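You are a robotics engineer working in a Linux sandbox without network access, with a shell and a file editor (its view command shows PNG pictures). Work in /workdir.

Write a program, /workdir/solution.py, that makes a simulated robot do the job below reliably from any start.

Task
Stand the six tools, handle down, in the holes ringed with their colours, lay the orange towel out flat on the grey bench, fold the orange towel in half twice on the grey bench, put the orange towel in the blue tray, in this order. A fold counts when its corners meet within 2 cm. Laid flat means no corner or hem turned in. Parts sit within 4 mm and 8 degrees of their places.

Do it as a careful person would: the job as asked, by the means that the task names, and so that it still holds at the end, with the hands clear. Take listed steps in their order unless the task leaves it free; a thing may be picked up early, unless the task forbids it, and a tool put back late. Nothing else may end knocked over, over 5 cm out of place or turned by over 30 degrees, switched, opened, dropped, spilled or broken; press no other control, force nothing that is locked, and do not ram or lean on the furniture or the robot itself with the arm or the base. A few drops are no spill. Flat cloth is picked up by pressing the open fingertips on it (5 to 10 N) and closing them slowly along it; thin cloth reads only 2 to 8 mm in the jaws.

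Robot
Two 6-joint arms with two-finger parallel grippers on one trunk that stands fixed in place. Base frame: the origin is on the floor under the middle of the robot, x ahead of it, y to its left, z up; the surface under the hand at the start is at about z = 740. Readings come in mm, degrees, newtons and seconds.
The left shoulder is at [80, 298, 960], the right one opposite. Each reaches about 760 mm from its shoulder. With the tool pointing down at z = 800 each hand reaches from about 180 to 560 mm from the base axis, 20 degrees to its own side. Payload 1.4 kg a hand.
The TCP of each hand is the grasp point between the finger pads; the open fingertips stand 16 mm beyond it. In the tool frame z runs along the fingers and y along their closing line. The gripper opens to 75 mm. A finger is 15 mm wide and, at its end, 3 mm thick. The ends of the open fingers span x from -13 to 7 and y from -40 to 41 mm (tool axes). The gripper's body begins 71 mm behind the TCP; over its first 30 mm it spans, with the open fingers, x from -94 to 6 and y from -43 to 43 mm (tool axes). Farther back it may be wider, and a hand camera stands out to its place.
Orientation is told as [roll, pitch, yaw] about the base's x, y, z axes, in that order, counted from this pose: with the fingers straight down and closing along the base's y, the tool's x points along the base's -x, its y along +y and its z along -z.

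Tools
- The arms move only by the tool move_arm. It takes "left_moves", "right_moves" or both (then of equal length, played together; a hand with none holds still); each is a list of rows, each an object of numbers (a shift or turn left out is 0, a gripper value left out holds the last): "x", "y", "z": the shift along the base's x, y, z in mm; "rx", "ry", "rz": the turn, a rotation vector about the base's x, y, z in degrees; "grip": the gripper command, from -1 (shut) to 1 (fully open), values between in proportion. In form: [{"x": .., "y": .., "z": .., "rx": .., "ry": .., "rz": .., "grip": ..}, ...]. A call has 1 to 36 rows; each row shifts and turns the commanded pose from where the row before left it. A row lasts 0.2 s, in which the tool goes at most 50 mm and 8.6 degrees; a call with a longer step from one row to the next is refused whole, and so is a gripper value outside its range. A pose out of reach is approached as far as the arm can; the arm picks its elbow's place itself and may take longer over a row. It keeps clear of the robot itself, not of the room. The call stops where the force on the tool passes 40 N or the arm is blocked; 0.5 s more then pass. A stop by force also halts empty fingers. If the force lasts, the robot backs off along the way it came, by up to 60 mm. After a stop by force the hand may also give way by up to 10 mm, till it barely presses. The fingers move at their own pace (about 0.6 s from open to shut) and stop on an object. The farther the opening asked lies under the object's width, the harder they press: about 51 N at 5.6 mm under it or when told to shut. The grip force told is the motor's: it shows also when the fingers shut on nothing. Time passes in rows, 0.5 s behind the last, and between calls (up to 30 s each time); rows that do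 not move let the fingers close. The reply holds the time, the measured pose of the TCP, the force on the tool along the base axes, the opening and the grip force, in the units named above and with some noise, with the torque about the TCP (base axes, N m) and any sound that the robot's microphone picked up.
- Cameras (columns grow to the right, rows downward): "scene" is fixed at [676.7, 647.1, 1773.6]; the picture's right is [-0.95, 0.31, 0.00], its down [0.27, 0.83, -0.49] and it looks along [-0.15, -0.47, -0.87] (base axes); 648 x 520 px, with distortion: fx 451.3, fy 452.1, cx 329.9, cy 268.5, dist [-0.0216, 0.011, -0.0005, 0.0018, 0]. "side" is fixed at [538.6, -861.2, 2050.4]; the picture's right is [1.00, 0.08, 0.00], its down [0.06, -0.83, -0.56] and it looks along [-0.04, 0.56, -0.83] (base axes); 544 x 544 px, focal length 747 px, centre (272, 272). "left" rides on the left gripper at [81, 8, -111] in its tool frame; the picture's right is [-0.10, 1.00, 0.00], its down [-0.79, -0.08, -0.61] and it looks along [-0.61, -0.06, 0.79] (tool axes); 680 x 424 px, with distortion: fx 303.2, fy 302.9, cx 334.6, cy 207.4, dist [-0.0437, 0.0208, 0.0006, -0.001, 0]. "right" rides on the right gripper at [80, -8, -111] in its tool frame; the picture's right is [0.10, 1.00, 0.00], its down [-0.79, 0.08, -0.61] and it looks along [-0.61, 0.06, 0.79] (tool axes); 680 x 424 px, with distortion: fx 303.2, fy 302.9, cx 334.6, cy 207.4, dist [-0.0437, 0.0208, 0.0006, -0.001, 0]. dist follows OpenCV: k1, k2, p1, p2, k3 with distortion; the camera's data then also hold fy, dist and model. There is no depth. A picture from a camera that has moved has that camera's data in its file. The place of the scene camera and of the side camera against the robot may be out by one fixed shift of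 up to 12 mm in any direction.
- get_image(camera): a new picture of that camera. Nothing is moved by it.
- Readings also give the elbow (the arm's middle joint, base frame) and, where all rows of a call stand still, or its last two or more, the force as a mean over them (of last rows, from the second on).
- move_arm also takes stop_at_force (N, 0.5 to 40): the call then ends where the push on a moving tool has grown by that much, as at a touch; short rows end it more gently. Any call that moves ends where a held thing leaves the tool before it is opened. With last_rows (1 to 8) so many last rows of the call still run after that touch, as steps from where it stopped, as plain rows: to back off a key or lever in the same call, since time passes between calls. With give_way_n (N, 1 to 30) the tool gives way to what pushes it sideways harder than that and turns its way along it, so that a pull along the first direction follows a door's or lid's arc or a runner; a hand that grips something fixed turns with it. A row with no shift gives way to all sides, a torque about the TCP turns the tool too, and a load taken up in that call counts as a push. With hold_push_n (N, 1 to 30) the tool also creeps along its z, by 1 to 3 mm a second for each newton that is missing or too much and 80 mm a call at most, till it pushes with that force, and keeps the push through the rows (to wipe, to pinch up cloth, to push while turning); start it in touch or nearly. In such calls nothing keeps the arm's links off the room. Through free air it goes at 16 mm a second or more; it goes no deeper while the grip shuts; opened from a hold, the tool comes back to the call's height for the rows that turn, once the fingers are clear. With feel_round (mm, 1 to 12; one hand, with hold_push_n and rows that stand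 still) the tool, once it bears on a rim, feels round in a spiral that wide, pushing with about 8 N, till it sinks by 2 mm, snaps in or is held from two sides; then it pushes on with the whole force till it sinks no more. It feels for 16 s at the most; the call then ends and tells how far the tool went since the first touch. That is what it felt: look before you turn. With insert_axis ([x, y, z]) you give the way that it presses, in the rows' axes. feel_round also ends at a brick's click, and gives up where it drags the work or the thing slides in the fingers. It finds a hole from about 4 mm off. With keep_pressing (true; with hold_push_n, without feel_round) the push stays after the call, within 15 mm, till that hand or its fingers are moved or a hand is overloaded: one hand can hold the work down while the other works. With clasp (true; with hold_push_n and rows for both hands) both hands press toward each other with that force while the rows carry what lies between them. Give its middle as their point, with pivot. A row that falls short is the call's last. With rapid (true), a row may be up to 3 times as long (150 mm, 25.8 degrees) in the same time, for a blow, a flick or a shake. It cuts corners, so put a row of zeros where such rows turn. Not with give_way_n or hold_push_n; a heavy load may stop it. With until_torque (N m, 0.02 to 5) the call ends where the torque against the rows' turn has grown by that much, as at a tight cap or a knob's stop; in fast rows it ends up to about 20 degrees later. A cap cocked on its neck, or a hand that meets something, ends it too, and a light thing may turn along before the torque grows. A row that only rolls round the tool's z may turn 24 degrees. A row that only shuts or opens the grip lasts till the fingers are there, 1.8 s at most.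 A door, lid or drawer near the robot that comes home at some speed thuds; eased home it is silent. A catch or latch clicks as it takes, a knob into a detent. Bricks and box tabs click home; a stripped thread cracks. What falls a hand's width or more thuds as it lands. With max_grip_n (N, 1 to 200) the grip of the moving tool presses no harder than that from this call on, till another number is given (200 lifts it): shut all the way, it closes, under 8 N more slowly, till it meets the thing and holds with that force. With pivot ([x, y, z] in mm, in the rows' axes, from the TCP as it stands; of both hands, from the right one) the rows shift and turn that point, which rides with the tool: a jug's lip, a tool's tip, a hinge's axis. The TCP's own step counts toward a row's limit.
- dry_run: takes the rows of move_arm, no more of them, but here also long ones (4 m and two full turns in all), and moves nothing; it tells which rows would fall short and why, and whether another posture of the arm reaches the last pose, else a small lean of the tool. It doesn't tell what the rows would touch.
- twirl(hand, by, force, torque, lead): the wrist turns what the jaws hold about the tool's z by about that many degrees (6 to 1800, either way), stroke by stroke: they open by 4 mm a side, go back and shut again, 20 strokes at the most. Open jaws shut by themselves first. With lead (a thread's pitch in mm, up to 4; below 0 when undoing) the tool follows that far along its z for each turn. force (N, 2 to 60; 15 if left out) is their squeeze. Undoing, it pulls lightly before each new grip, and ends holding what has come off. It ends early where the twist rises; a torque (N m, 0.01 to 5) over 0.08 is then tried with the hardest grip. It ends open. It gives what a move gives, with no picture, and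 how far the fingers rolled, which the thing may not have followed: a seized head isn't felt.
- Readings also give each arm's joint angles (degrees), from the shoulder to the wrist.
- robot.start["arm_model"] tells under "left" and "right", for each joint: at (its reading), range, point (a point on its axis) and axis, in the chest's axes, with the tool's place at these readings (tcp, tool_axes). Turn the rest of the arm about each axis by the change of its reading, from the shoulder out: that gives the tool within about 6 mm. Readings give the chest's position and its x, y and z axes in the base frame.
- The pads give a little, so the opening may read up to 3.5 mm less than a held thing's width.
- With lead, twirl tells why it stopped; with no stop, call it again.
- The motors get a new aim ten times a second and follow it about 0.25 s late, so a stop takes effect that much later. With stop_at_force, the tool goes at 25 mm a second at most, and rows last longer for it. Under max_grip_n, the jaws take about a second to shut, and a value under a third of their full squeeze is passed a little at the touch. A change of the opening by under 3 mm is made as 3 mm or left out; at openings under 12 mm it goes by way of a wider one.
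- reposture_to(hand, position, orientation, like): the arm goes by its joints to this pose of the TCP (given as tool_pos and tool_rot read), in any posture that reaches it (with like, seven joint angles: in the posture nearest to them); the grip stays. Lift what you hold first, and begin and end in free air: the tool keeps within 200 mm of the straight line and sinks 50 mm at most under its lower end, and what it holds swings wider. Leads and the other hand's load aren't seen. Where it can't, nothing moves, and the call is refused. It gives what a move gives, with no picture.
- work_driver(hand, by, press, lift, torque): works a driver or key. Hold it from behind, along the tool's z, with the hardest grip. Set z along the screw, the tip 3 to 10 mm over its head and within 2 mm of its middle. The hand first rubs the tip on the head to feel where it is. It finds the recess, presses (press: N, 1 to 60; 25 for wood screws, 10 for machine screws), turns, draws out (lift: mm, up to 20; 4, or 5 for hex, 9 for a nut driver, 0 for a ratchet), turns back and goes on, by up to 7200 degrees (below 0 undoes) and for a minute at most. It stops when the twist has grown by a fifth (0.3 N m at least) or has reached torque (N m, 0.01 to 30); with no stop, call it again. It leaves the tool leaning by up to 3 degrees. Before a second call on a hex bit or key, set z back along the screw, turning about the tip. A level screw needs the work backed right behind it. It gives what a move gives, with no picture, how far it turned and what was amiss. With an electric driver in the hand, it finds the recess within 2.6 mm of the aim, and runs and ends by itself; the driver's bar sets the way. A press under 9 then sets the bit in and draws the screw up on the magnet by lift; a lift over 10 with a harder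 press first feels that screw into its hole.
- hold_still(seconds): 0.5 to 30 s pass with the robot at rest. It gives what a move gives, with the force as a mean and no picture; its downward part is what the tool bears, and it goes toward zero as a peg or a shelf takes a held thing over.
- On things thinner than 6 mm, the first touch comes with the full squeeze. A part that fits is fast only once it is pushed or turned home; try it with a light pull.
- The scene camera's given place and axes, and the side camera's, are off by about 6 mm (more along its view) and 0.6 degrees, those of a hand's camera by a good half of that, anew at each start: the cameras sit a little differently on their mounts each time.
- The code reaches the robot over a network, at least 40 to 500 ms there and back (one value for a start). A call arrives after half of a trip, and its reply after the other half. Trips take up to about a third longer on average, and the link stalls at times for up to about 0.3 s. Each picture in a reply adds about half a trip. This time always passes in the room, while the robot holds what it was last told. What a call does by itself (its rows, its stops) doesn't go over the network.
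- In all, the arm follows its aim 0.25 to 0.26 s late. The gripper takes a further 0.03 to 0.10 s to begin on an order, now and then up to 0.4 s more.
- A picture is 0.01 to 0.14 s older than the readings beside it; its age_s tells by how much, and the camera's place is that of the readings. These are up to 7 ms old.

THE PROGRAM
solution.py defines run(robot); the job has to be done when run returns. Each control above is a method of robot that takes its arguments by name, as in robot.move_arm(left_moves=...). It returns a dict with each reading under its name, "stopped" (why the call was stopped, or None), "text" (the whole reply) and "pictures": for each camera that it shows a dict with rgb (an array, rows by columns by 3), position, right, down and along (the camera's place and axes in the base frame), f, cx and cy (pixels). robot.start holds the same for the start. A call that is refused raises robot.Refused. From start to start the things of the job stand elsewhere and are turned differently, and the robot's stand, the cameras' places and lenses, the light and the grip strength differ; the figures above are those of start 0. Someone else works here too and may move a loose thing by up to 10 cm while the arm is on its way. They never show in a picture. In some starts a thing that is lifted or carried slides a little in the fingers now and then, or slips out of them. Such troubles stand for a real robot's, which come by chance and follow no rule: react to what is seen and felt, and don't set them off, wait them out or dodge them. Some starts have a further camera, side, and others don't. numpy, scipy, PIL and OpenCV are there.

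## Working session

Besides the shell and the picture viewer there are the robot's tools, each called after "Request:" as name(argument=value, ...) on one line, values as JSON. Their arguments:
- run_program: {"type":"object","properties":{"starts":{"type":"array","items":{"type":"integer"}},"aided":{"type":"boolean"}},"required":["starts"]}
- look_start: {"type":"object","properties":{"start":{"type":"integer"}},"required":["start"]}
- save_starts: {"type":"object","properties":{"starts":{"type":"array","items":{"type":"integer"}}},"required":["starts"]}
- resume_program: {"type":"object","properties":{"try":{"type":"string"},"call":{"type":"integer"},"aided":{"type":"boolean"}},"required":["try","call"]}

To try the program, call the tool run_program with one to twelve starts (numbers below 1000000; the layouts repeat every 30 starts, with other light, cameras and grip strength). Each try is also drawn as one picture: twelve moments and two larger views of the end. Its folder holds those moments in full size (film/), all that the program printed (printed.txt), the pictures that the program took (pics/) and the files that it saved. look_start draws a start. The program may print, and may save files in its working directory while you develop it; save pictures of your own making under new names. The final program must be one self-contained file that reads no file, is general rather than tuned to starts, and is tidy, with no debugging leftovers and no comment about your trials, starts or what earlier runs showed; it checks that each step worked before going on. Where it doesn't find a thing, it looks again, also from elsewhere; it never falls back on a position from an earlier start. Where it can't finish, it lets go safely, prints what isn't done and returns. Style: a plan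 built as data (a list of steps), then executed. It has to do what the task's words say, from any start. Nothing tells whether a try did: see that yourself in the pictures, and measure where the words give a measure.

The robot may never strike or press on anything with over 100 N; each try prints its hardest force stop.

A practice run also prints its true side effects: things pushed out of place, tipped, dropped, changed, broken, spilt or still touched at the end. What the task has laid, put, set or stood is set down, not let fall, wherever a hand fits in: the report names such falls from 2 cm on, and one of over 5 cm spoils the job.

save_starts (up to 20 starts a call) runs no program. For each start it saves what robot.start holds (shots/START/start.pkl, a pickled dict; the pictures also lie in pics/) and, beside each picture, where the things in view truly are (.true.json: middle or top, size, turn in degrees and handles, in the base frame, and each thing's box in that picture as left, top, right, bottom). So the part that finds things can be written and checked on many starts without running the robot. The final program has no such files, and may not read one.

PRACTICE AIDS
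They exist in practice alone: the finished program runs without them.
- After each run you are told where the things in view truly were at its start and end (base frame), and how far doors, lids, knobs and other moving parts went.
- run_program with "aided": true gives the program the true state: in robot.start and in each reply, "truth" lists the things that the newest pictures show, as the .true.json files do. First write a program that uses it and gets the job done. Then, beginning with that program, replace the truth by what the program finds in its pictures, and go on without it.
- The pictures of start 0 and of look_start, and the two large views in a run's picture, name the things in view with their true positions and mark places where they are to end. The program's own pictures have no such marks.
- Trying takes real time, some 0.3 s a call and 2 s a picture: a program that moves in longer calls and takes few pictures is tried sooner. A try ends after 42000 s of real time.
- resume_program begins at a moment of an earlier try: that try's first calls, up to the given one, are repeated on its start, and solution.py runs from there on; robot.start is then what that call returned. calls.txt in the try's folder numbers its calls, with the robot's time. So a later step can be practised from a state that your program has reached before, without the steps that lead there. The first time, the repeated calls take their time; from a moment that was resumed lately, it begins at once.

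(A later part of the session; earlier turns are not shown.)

View /workdir/dev/m.png

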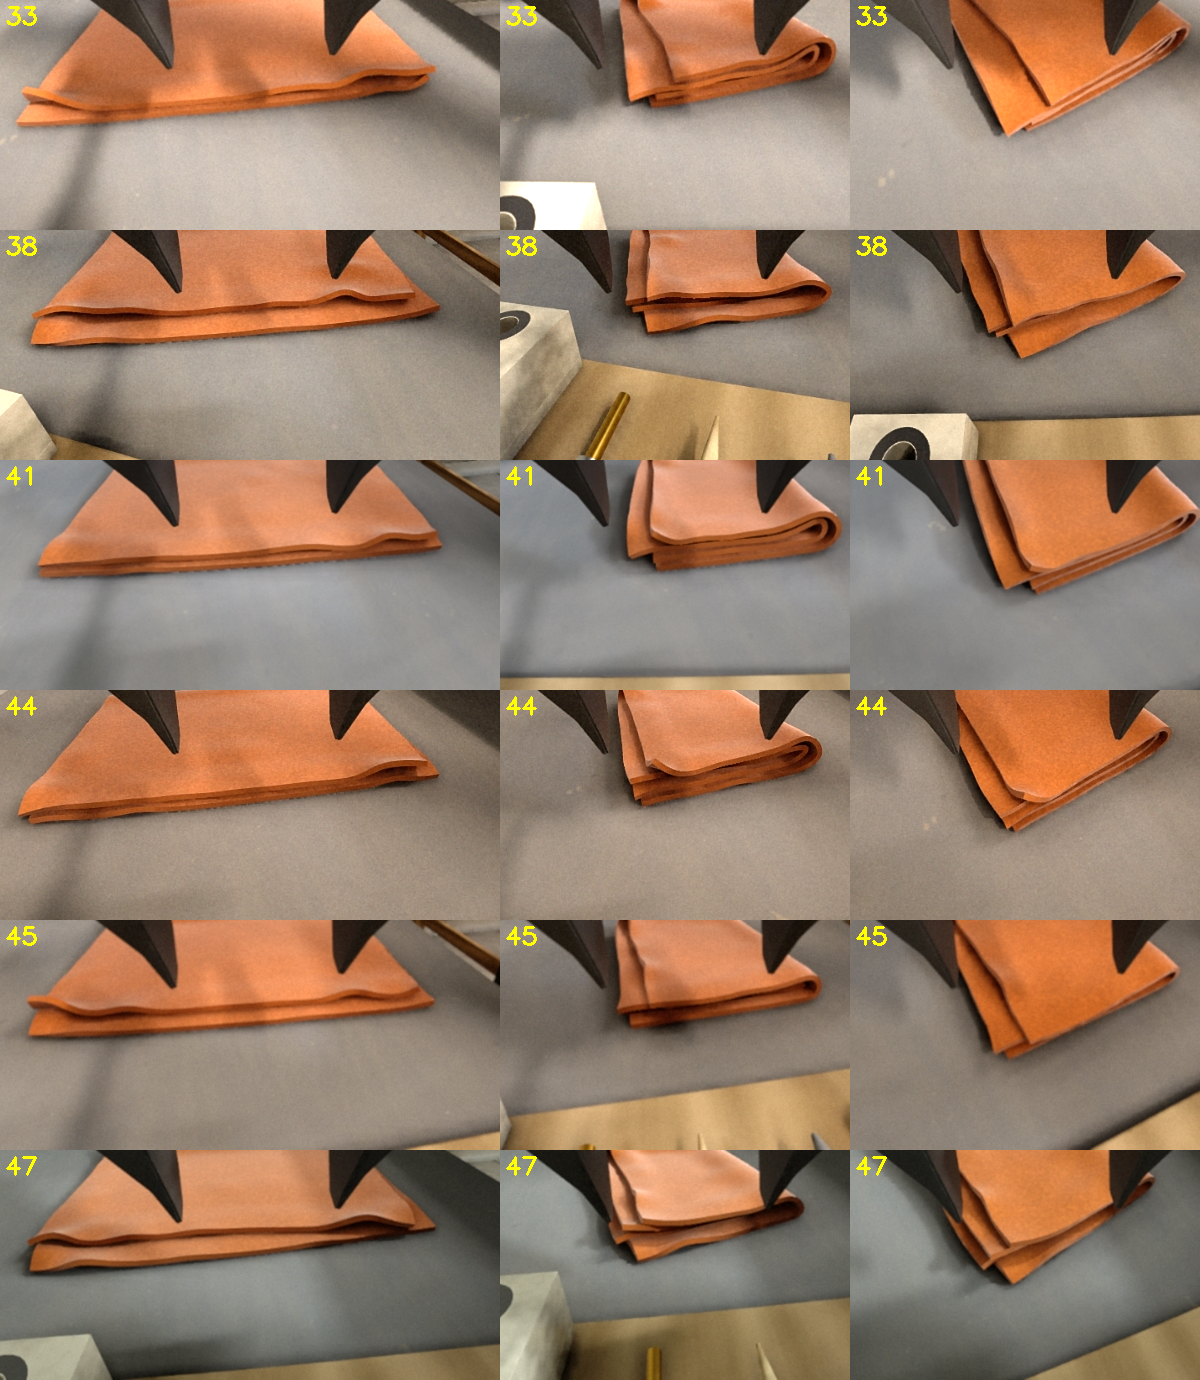

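```bash
cd /workdir/runs; for s in 33 41 45; do echo == $s; grep -hE "SMOOTH|pressed|slid" 056_start$s/log.txt | head -16 | sed -E 's/ +/ /g; s/\.0//g' | cut -c1-210; done; echo; grep -h "REPLY" 056_start*/log.txt | sed -E "s/.*\{'(left|right) hand[^:]*: /\1 /" | cut -c1-130 | sed -E 's/row [0-9]+/row/g; s/short by.*//' | sort | uniq -c | sort -rn | head; grep -B6 -m1 "REPLY" 056_start36/log.txt | cut -c1-250;  grep -B8 -m1 "not in view" 056_start36/log.txt | cut -c1-250; grep -B5 -m1 "not in view" 056_start47/log.txt | cut -c1-250;  grep -B4 "right hand cannot" 056_start47/log.txt | cut -c1-250
```

```text
== 33
 239.7 #114 SMOOTH far [589.9 25.4] [27.3 37.7] [ 576.9 -203.9] [44.2 35.4] | [[270,82,755],[256,-203,756],[620,-234,746],[636,60,743]] 0.9
 250.6 #118 pressed 1.5 l [-3.5 4.5 -3.4] [-3.3 2. 4.2] r [-5.2 -1.1 -8.1] [ 0.5 -0.5 1.7] | [[270,82,755],[256,-203,755],[620,-234,747],[636,60,743]] 0.9
 253.1 #119 slid [27.3 37.7] miss [ 0.3 8.2 -1.1] [-5.9 2.2 1.3] [44.2 35.4] miss [2.6 7.3 1.6] [-6.3 -2.6 1.9] | [[264,81,754],[258,-205,755],[664,-202,747],[661,93,743]] 0.98
 254.5 #120 slid [27.3 37.7] miss [-0.5 1.6 -1.6] [ 6.3 -4.5 1.7] [44.2 35.4] miss [-1.3 -0.4 1.7] [-6.8 -2.8 1.9] | [[262,81,754],[262,-206,755],[668,-194,747],[660,100,743]] 0.99
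 269.5 #129 pressed 0.5 l [-2. 1.9 -2.8] [-0.1 -0.4 1.7] r [-3.8 -3.5 -5.6] [ 0.1 -0.2 2.5] | [[262,83,751],[258,-207,749],[668,-194,747],[658,100,743]] 0.99
 271.1 #130 slid [-18.6 18.1] miss [-2.7 1.3 -0.6] [ 3. -1.9 -0.3] [-17.9 -18.8] miss [ 1. -1.1 0.7] [ 1.3 2. -1.6] | [[244,102,746],[248,-194,753],[660,-195,746],[658,100,743]] 1
 272.4 #131 slid [-18.6 18.1] miss [ 1.8 -3.7 -0.9] [ 2.7 -2.6 -0.9] [-17.9 -18.8] miss [-1.2 -0.1 -1.1] [-0.4 0.2 -3.1] | [[241,106,746],[244,-190,753],[655,-193,746],[655,101,743]] 1
 641.3 #306 pressed 1.5 l [-1.2 0.4 -2.5] [-0.8 0.2 3.4] r [ -6. -2.9 -10.5] [-0.9 -0.3 1.9] | [[563,18,743],[272,20,752],[269,20,759],[555,10,765]] 0.5
 642.7 #307 slid [11. 0.] miss [ 2.5 0.3 -1.3] [-2.9 3.7 2. ] [16. 9.] miss [4.9 2.1 1. ] [-5.7 -2.9 3. ] | [[574,25,743],[282,19,752],[279,20,758],[567,17,765]] 0.51
 644.2 #308 slid [11. 0.] miss [-4.1 2.4 -1. ] [-1.9 3.1 2.1] [16. 9.] miss [-2.7 -1.7 1.3] [-6.6 -3.2 3.2] | [[580,30,743],[287,17,752],[284,18,758],[573,22,764]] 0.52
 670.9 #321 pressed 1.5 l [-0.2 0.4 -2.5] [-0.1 -0.3 3.4] r [-4.3 -2.7 -8.6] [0.3 0.4 1.6] | [[578,29,743],[287,19,751],[284,19,758],[571,21,765]] 0.52
 672.3 #322 slid [11. -1.] miss [ 3.6 0. -1. ] [-3.4 3.6 1.8] [15. 8.] miss [6.6 1.3 2.5] [-5.2 -2.2 2.3] | [[587,35,743],[296,17,751],[293,18,758],[580,28,764]] 0.52
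 673.8 #323 slid [11. -1.] miss [ 0.5 -0.9 -1.2] [-2.1 2.9 2.1] [15. 8.] miss [ 2.6 -0.3 3.4] [-7.4 -3.1 2.8] | [[590,37,743],[298,18,751],[295,19,758],[583,29,764]] 0.51
 700.4 #337 pressed 1.5 l [-0.8 3. -3. ] [-0.3 0.7 4.1] r [-5.1 -1.3 -9.5] [0.2 0.3 2.1] | [[590,36,743],[297,20,750],[294,21,757],[582,29,764]] 0.52
 701.8 #338 slid [11. -1.] miss [ 2.3 0.4 -1.1] [-3.4 3. 2.1] [15. 8.] miss [5.3 1.3 2.6] [-6.2 -2.7 3.2] | [[598,44,743],[306,18,750],[304,19,757],[591,36,764]] 0.51
 703.3 #339 slid [11. -1.] miss [-0.7 0.1 -1.8] [-2.9 3.2 1.6] [15. 8.] miss [ 1.7 -0.3 2.9] [-6. -2.9 3.6] | [[601,47,743],[309,18,750],[306,18,757],[594,38,764]] 0.51
== 41
 274.2 #128 SMOOTH far [599.1 60.9] [31.6 30.6] [ 638.9 -162.1] [ 3. 19.6] | [[272,105,743],[261,-179,756],[662,-207,744],[643,88,743]] 0.96
 286 #132 pressed 1.5 l [-3.6 3.3 -4.9] [-0.2 0.2 2.9] r [-5.3 1.5 -7.3] [-1.5 -0.1 2.9] | [[272,105,743],[261,-179,756],[661,-207,745],[644,87,743]] 0.96
 288.2 #133 slid [31.6 30.6] miss [7.1 7.6 0.3] [-7.1 1.9 2.3] [ 3. 19.6] miss [-2.2 4. -0.5] [-5.6 -2.5 2.1] | [[268,105,743],[264,-181,756],[665,-192,744],[670,104,743]] 0.99
 289.9 #134 slid [31.6 30.6] miss [ 0.2 -0.1 0.1] [-6.7 1.4 2.4] [ 3. 19.6] miss [ 1. -3. -1.] [4.3 0.9 0.4] | [[270,107,743],[271,-178,756],[662,-187,745],[678,109,743]] 1
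 305.2 #143 pressed 0.5 r [-0.9 -0.3 -4.9] [-0.2 0.4 1.6] | [[270,107,743],[270,-178,755],[671,-182,744],[676,109,743]] 1
 307 #144 slid [-17.6 -19.2] miss [ 0.5 -3.2 0.2] [1.7 2.1 0.5] | [[270,108,743],[259,-185,745],[671,-182,744],[676,109,743]] 1
 401.3 #186 pressed 1.5 r [-5.1 -4. -9.5] [-0.6 -0. 2.7] | [[283,58,756],[571,36,749],[572,39,743],[277,58,743]] 0.51
 402.6 #187 slid [8. 3.] miss [ 1.3 -2.2 0.7] [-4. -1.8 3.8] | [[288,60,757],[578,41,749],[578,43,743],[282,60,743]] 0.52
 432.3 #201 pressed 1.5 r [-3.2 -3.7 -8.5] [0. 0.2 2. ] | [[288,60,757],[578,41,748],[579,44,743],[282,60,743]] 0.52
 433.6 #202 slid [8. 2.] miss [ 3.3 -2.8 1.9] [-4.9 -1.9 3. ] | [[293,62,757],[583,45,748],[583,47,743],[286,62,743]] 0.51
 435.2 #203 slid [8. 2.] miss [-0.7 -3.2 1.5] [-4.7 -1.4 2.8] | [[298,64,757],[588,44,748],[588,47,743],[291,64,743]] 0.52
 465.1 #217 pressed 1.5 r [-2.6 -3.6 -8.8] [ 0.2 -0.3 1.9] | [[298,64,757],[587,43,749],[587,46,743],[291,64,743]] 0.52
 466.4 #218 slid [8. 3.] miss [ 1.2 -1.4 1.4] [-4.5 -1.7 3. ] | [[302,66,757],[592,47,748],[593,49,743],[295,66,743]] 0.52
 547.4 #262 pressed 1.5 l [ 0. 0.8 -7.3] [ 0.7 -0.3 1.6] | [[487,55,749],[470,61,748],[468,64,743],[467,55,769]] 0.27
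 549 #263 slid [-8.5 7.5] miss [-2.9 3.4 2.6] [ 4.9 -4. 1.5] | [[481,60,750],[463,66,748],[461,69,743],[460,58,769]] 0.27
 550.5 #264 slid [-8.5 7.5] miss [-2.5 3.1 2.7] [ 5.5 -4.5 2. ] | [[480,61,750],[463,67,748],[461,69,743],[460,58,769]] 0.27
== 45
 364.7 #175 SMOOTH far [614.1 120.4] [ 3.6 -6.3] [ 605.1 -104.2] [ 15.4 -13.7] | [[665,153,747],[653,-143,743],[268,-154,743],[263,133,743]] 0.97
 374.2 #178 pressed 1.5 l [-5.8 0.6 -4.5] [-0.7 0.1 3.7] r [-5.4 0.7 -9.1] [-0.4 0.1 1.6] | [[665,153,747],[653,-143,743],[268,-154,743],[263,133,743]] 0.97
 375.8 #179 slid [ 3.6 -6.3] miss [ 1.3 -5.3 -1.1] [-5.6 3.2 1.7] [ 15.4 -13.7] miss [ 4.6 -7.2 0.7] [-6.9 -1.9 1.8] | [[667,151,747],[666,-145,743],[268,-154,743],[262,133,743]] 0.99
 377.3 #180 slid [ 3.6 -6.3] miss [-2.6 2.6 -1.2] [-6.1 3.2 1.8] [ 15.4 -13.7] miss [-3.6 0.6 2. ] [0.7 1.7 4.2] | [[670,144,748],[673,-152,743],[267,-154,743],[262,133,743]] 1
 470.5 #227 pressed 1.5 l [-3.1 4.9 -3.9] [-0.2 0.3 2.5] r [-7.8 -1.8 -9.3] [-0.5 -0.3 1.4] | [[270,91,746],[566,83,743],[566,70,767],[280,84,755]] 0.53
 471.9 #228 slid [-1. 7.] miss [-1.3 5.5 -0.2] [ 2.1 -3.5 1.2] [ 9. 12.] miss [6.1 7.3 2.8] [-5.9 -4.7 2.5] | [[270,93,746],[568,88,743],[569,75,766],[280,86,755]] 0.51
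 473.6 #229 slid [-1. 7.] miss [ 1.4 -5.2 -0.7] [ 2.8 -3.2 0.1] [ 9. 12.] miss [2.9 1.1 3. ] [-6.7 -4.9 2. ] | [[269,102,746],[567,92,743],[568,81,765],[278,95,755]] 0.52
 475 #230 slid [-1. 7.] miss [ 1.8 -5.2 -0.1] [-1.6 1.8 2. ] [ 9. 12.] miss [-6.1 -5.8 2.3] [-5.1 -3.7 1.9] | [[269,102,746],[567,96,743],[568,85,763],[278,95,755]] 0.52
 504 #245 pressed 1.5 l [-2. 3.3 -4. ] [-0. -0.1 2.7] r [ -6.2 -3.6 -10.3] [-1.1 -0.8 1.3] | [[268,103,746],[565,96,743],[566,84,765],[278,97,756]] 0.51
 505.4 #246 slid [-1. 6.] miss [-0.8 5.6 -0.3] [ 2.4 -3.2 0.6] [ 7. 12.] miss [-0.5 1.9 1.5] [-6. -4.9 1.4] | [[268,104,746],[565,104,743],[567,92,765],[278,97,756]] 0.52
 506.9 #247 slid [-1. 6.] miss [ 1.3 -3.8 -0.9] [ 2.8 -3.6 -0.4] [ 7. 12.] miss [-0.6 1. -1.1] [-2.3 -1.2 0.1] | [[267,113,746],[565,104,743],[567,92,765],[277,106,755]] 0.52
 535.6 #262 pressed 1.5 l [-1.8 3.2 -4.5] [ 0.1 -0.1 2.4] r [ -8.4 -2.1 -12.2] [-1.9 -1. 1.7] | [[268,113,746],[564,103,743],[565,91,766],[278,106,756]] 0.52
 537 #263 slid [-2. 7.] miss [-3.4 5.9 -0.6] [ 2.5 -3.3 0.4] [ 7. 12.] miss [ 0.4 -0.4 0.1] [-6.8 -5.5 2.3] | [[269,113,746],[567,117,743],[570,106,764],[279,107,756]] 0.53
 538.5 #264 slid [-2. 7.] miss [-2.1 2.7 -0.4] [ 3. -3.3 0.3] [ 7. 12.] miss [-0.2 -0.9 -0.6] [3.3 3.2 2.7] | [[268,116,746],[567,117,743],[569,106,764],[279,110,755]] 0.54
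 539.9 #265 slid [-2. 7.] miss [ 0.6 -1.1 -0.8] [ 3.5 -3.4 0.2] [ 7. 12.] miss [-0.3 -0.9 -0.6] [4.5 4.3 2.5] | [[268,118,746],[567,117,743],[569,106,764],[278,112,755]] 0.54
 614.1 #308 pressed 1.5 l [-1.2 2.6 -5.8] [ 0.2 -0.1 2.1] | [[449,127,762],[465,124,743],[470,117,750],[473,123,756]] 0.27

     19 left 'row (row: the arm would meet the other arm; 
     11 right 'row (row: the arm would meet the other arm; 
      2 right 'row (row: joint 4 at its end (1 is at the shoulder); 
      1 left 'row (row: joint 4 at its end (1 is at the shoulder); 
 190.9 #81 UNFLAT open 0.35 top 793.0 pairs [ 65. 191. 242. 133. 177. 100.] by height [[0, 0, 743], [71, -162, 744], [112, -71, 774], [-29, 58, 793]] tray ([511.0, -317.0, 755.0], -91.0)
 190.9 #81   slab [[183, 30], [380, -195], [484, -24], [237, 222]] [199. 300. 199. 349.] 0.39 lack [12.9 77.8 43.9 24.1] creased 0.0 | [[308,163,793],[337,105,743],[449,34,774],[408,-57,744]] 0.35
 190.9 #81   hem [280. 222. 740.] [264. -62. 740.] 284.45 [ 7.2 14.6] 0.09 0.25 30.0 43368.0
 190.9 #81   hem [280. 222. 740.] [240. -28. 740.] 253.18 [13.  39.8] 0.09 0.8 30.0 43368.0
 190.9 #81   hem [244. 186. 740.] [264. -62. 740.] 248.81 [36.4 22.5] 0.8 0.25 3.2 43368.0
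 190.9 #81    travel 270 140 -49.13 -78.15
 199.5 #82   REPLY {'right hand out of reach, approached as far as the arm can': 'row 11 (row 11: the arm would meet the other arm; short by 8.0 mm and 1.0 degrees)'}
 151.5 #62   hang 4.3 2.9 | [[590,205,1034],[582,116,868],[590,-238,1040],[587,-109,790]] 0.24
 151.5 #62    carry {'l': '0/32/27/102 0/24/23/105 0/7/7/113 0/0/8/94 0/0/20/100 0/0/31/108', 'r': '0/24/7/157 0/15/7/165 0/7/8/169 0/0/9/157 0/0/21/125 0/0/32/90'}
 154.5 #63   thrown 3.0 7 [ 99.1 198.6 117.2] [  98.7 -250.6  117.6] | [[358,207,857],[361,103,743],[360,-240,860],[412,-65,743]] 0.29
 154.5 #63    carry {'l': '0/0/43/63', 'r': '0/0/42/58'}
 156.9 #68   flaps left [([436, -142], 0.38), ([418, -84], 0.8)] | [[285,221,815],[345,112,743],[288,-222,816],[408,-57,744]] 0.43
 156.9 #68    carry {'l': '0/0/41/98 0/0/50/49'}
 164.2 #70    carry {'l': '0/0/29/126'}
 166.3 #71    travel 70 0 18.8 36.8
 172.4 #73 TROUBLE the towel is not in view | [[308,162,793],[337,105,743],[287,-222,816],[408,-57,744]] 0.5
 288.1 #144    carry {'l': '0/40/30/127', 'r': '0/32/12/162'}
 290.7 #145   hang 3.1 4.4 | [[619,128,1001],[580,39,842],[566,-285,1034],[550,-169,799]] 0.2
 290.7 #145    carry {'l': '0/24/10/93 0/15/9/66 0/7/10/44 0/0/10/46 0/0/22/41 0/0/32/42', 'r': '0/24/14/170 0/15/12/174 0/7/12/176 0/0/12/157 0/0/23/125 0/0/33/90'}
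 293.2 #146   thrown 2.5 7 [100.4 193.  114.8] [ 101.2 -245.9  122.9] | [[367,132,803],[379,47,743],[340,-283,867],[352,-195,743]] 0.24
 293.2 #146    carry {'l': '0/0/39/51', 'r': '0/0/39/45'}
 295.4 #151 TROUBLE the towel is not in view | [[307,185,775],[382,91,743],[269,-221,818],[333,-149,744]] 0.34
 494.3 #255 STEP fold the towel in half
 494.3 #255    travel 70 0 0.0 9.5
 502.1 #257   sight left [[-0.0, -1.0], [-1.0, 10.0], [-10.0, -1.0], [2.0, -4.0]] [296. 248.  40. 248.] 0.96 37.97 20.91
 502.1 #258   sight right [[3.0, -0.0], [-0.0, -1.0], [1.0, -0.0], [2.0, -1.0]] [104. 352.   0.   0.] 1.0 -0.09 3.23
 502.1 #258 TROUBLE the right hand cannot get at the towel | [[660,78,743],[629,-216,743],[223,-173,749],[251,115,753]] 1.0
```

```bash
cd /workdir/runs; tail -14 056_start42/log.txt | cut -c1-260; echo; awk '$1>520' 056_start36/log.txt | grep -E "slab|DONE|workplace" | cut -c1-260; echo;  grep -E "slab|SMOOTH|workplace|  tip " 056_start45/log.txt | sed -n 7,24p | cut -c1-230; cd ..; python3 dev/pick.py 056 intray right 3 0.62 33 38 41 44 45 47
```

```text
 410.6 #195    carry {'r': '-52/0/26/140 -51/0/7/167 -50/15/14/177 -50/24/6/186 -50/40/10/193'}
 415.8 #196    carry {'r': '-50/48/10/193'}
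 418.4 #197   hang 75.0 4.4 | [[323,-48,1132],[410,-131,967],[431,-164,885],[340,-158,985]] 0.14
 418.4 #197    carry {'r': '-50/55/25/193 -50/64/35/191 -50/64/18/183 -50/64/22/184 -50/56/32/189 -50/40/19/187 -50/24/10/183 -50/15/7/183'}
 421.2 #198   thrown 2.8 9 [179.9 -41.  279.5] | [[333,-23,950],[456,-116,768],[401,-162,743],[368,-123,780]] 0.15
 421.2 #198    carry {'r': '-49/10/13/190 -49/5/15/173 -50/0/17/114'}
 424.2 #199    travel 70 0 139.81 157.81
 429.2 #203   trail [ 273.9 -193.6  931.8] [ 468. -164.  740.] -145.21 0.8 196.32 | [[205,-108,859],[407,-140,770],[383,-177,743],[315,-185,743]] 0.18
 429.2 #203    travel 70 0 17.86 35.86
 435.7 #205   tip left [ 468. -164.  740.] -145.21 0.8 seen [ 484. -170.  740.] -158.19 0.12 | [[205,-108,858],[407,-140,770],[383,-177,743],[315,-185,743]] 0.18
 442.5 #209   low [ 1.7 -3.1  7.4] [-0.2  0.1  2.5]
 446.0 #210   shut [ 2.6 -0.7  2.8] [ 3.7 -3.2  5.4] 0.0 | [[206,-106,858],[405,-137,768],[381,-175,743],[314,-186,743]] 0.18
 446.0 #210 TROUBLE the towel is not in the left hand | [[206,-106,858],[405,-137,768],[381,-175,743],[314,-186,743]] 0.18
 446.0 #210 TROUBLE the right hand has no room or reach there | [[206,-106,858],[405,-137,768],[381,-175,743],[314,-186,743]] 0.18

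 524.9 #217 workplace [262.   10.7] 187.72 -190.27
 524.9 #217   slab [[277, 150], [263, -142], [667, -185], [689, 110]] [407. 293. 414. 297.] 0.97 lack [3.7 8.4 4.8 0.8] creased 12.0 | [[663,-185,743],[688,110,746],[281,150,751],[261,-136,748]] 1.0
 545.9 #229   slab [[258, 171], [242, -122], [647, -174], [671, 120]] [409. 295. 417. 296.] 0.98 lack [5.8 7.3 4.6 0.6] creased 0.0 | [[642,-173,743],[672,122,746],[263,172,746],[240,-117,748]] 1.0
 545.9 #229 NOT DONE lay the towel flat open 1.0 top 751.0 pairs [297. 513. 406. 412. 494. 290.] by height [[0, 0, 743], [30, 295, 746], [-379, 345, 746], [-402, 56, 748]] tray ([511.0, -317.0, 755.0], -91.0)

 192.8 #95 workplace [245.   0.] 184.92 -217.18
 192.8 #95   slab [[317, 171], [275, -124], [604, -168], [612, 129]] [332. 298. 298. 298.] 0.96 lack [4.  6.8 6.3 2.7] creased 4872.0 | [[331,168,743],[298,-126,749],[616,-161,749],[602,125,766]] 0.75
 192.8 #95   slab [[317, 171], [275, -124], [604, -168], [612, 129]] [332. 298. 298. 298.] 0.96 lack [4.  6.8 6.3 2.7] creased 0.0 | [[331,168,743],[298,-126,749],[616,-161,749],[602,125,766]] 0.75
 201.0 #97   tip left [322. 170. 740.] -56.84 0.1 seen [324. 170. 740.] -55.23 0.14 | [[331,168,743],[298,-126,749],[616,-161,749],[602,125,766]] 0.75
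 218.8 #106   tip right [ 282. -124.  740.] 38.52 0.11 seen [ 280. -114.  740.] 38.37 0.09 | [[361,139,790],[293,-114,749],[610,-152,748],[587,132,768]] 0.71
 252.3 #123 workplace [245.   0.] 184.92 -217.35
 252.3 #123   slab [[239, 123], [247, -164], [640, -183], [638, 114]] [394. 288. 398. 298.] 0.9 lack [11.4 26.5  5.2  0.4] creased 5504.0 | [[268,134,743],[280,-145,747],[654,-176,744],[648,118,748]] 0.94
 252.3 #123   slab [[239, 123], [247, -164], [640, -183], [638, 114]] [394. 288. 398. 298.] 0.9 lack [11.4 26.5  5.2  0.4] creased 0.0 | [[268,134,743],[280,-145,747],[654,-176,744],[648,118,748]] 0.94
 259.6 #125   tip left [256. 134. 740.] -54.1 0.11 seen [260. 136. 740.] -55.08 0.13 | [[268,134,743],[280,-145,747],[654,-176,744],[648,118,748]] 0.94
 274.2 #132   tip right [ 266. -146.  740.] 49.0 0.27 seen [ 252. -134.  740.] 46.37 0.28 | [[294,104,790],[263,-134,747],[649,-177,744],[649,117,748]] 0.94
 309.1 #149 workplace [245.   0.] 184.92 -217.82
 309.1 #149   slab [[328, 104], [338, -193], [652, -179], [637, 121]] [315. 298. 309. 302.] 0.98 lack [3.2 3.6 4.4 2.4] creased 4552.0 | [[560,119,748],[579,-155,749],[356,-191,743],[343,103,743]] 0.77
 309.1 #149   slab [[328, 104], [338, -193], [652, -179], [637, 121]] [315. 298. 309. 302.] 0.98 lack [3.2 3.6 4.4 2.4] creased 0.0 | [[560,119,748],[579,-155,749],[356,-191,743],[343,103,743]] 0.77
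 316.6 #151   tip left [332. 102. 740.] -39.73 0.1 seen [334. 104. 740.] -40.69 0.08 | [[560,119,748],[579,-155,749],[356,-191,743],[343,103,743]] 0.77
 331.4 #158   tip right [ 344. -194.  740.] 51.64 0.09 seen [ 332. -178.  740.] 43.14 0.05 | [[547,124,748],[570,-148,749],[346,-176,743],[376,79,788]] 0.73
 364.7 #175 workplace [245.   0.] 184.92 -217.68
 364.7 #175   slab [[244, 137], [245, -156], [643, -137], [655, 157]] [398. 294. 411. 295.] 0.94 lack [7.6 5.9 2.1 6.3] creased 984.0 | [[665,153,747],[653,-143,743],[268,-154,743],[263,133,743]] 0.97
 364.7 #175   slab [[244, 137], [245, -156], [643, -137], [655, 157]] [398. 294. 411. 295.] 0.94 lack [7.6 5.9 2.1 6.3] creased 0.0 | [[665,153,747],[653,-143,743],[268,-154,743],[263,133,743]] 0.97
```

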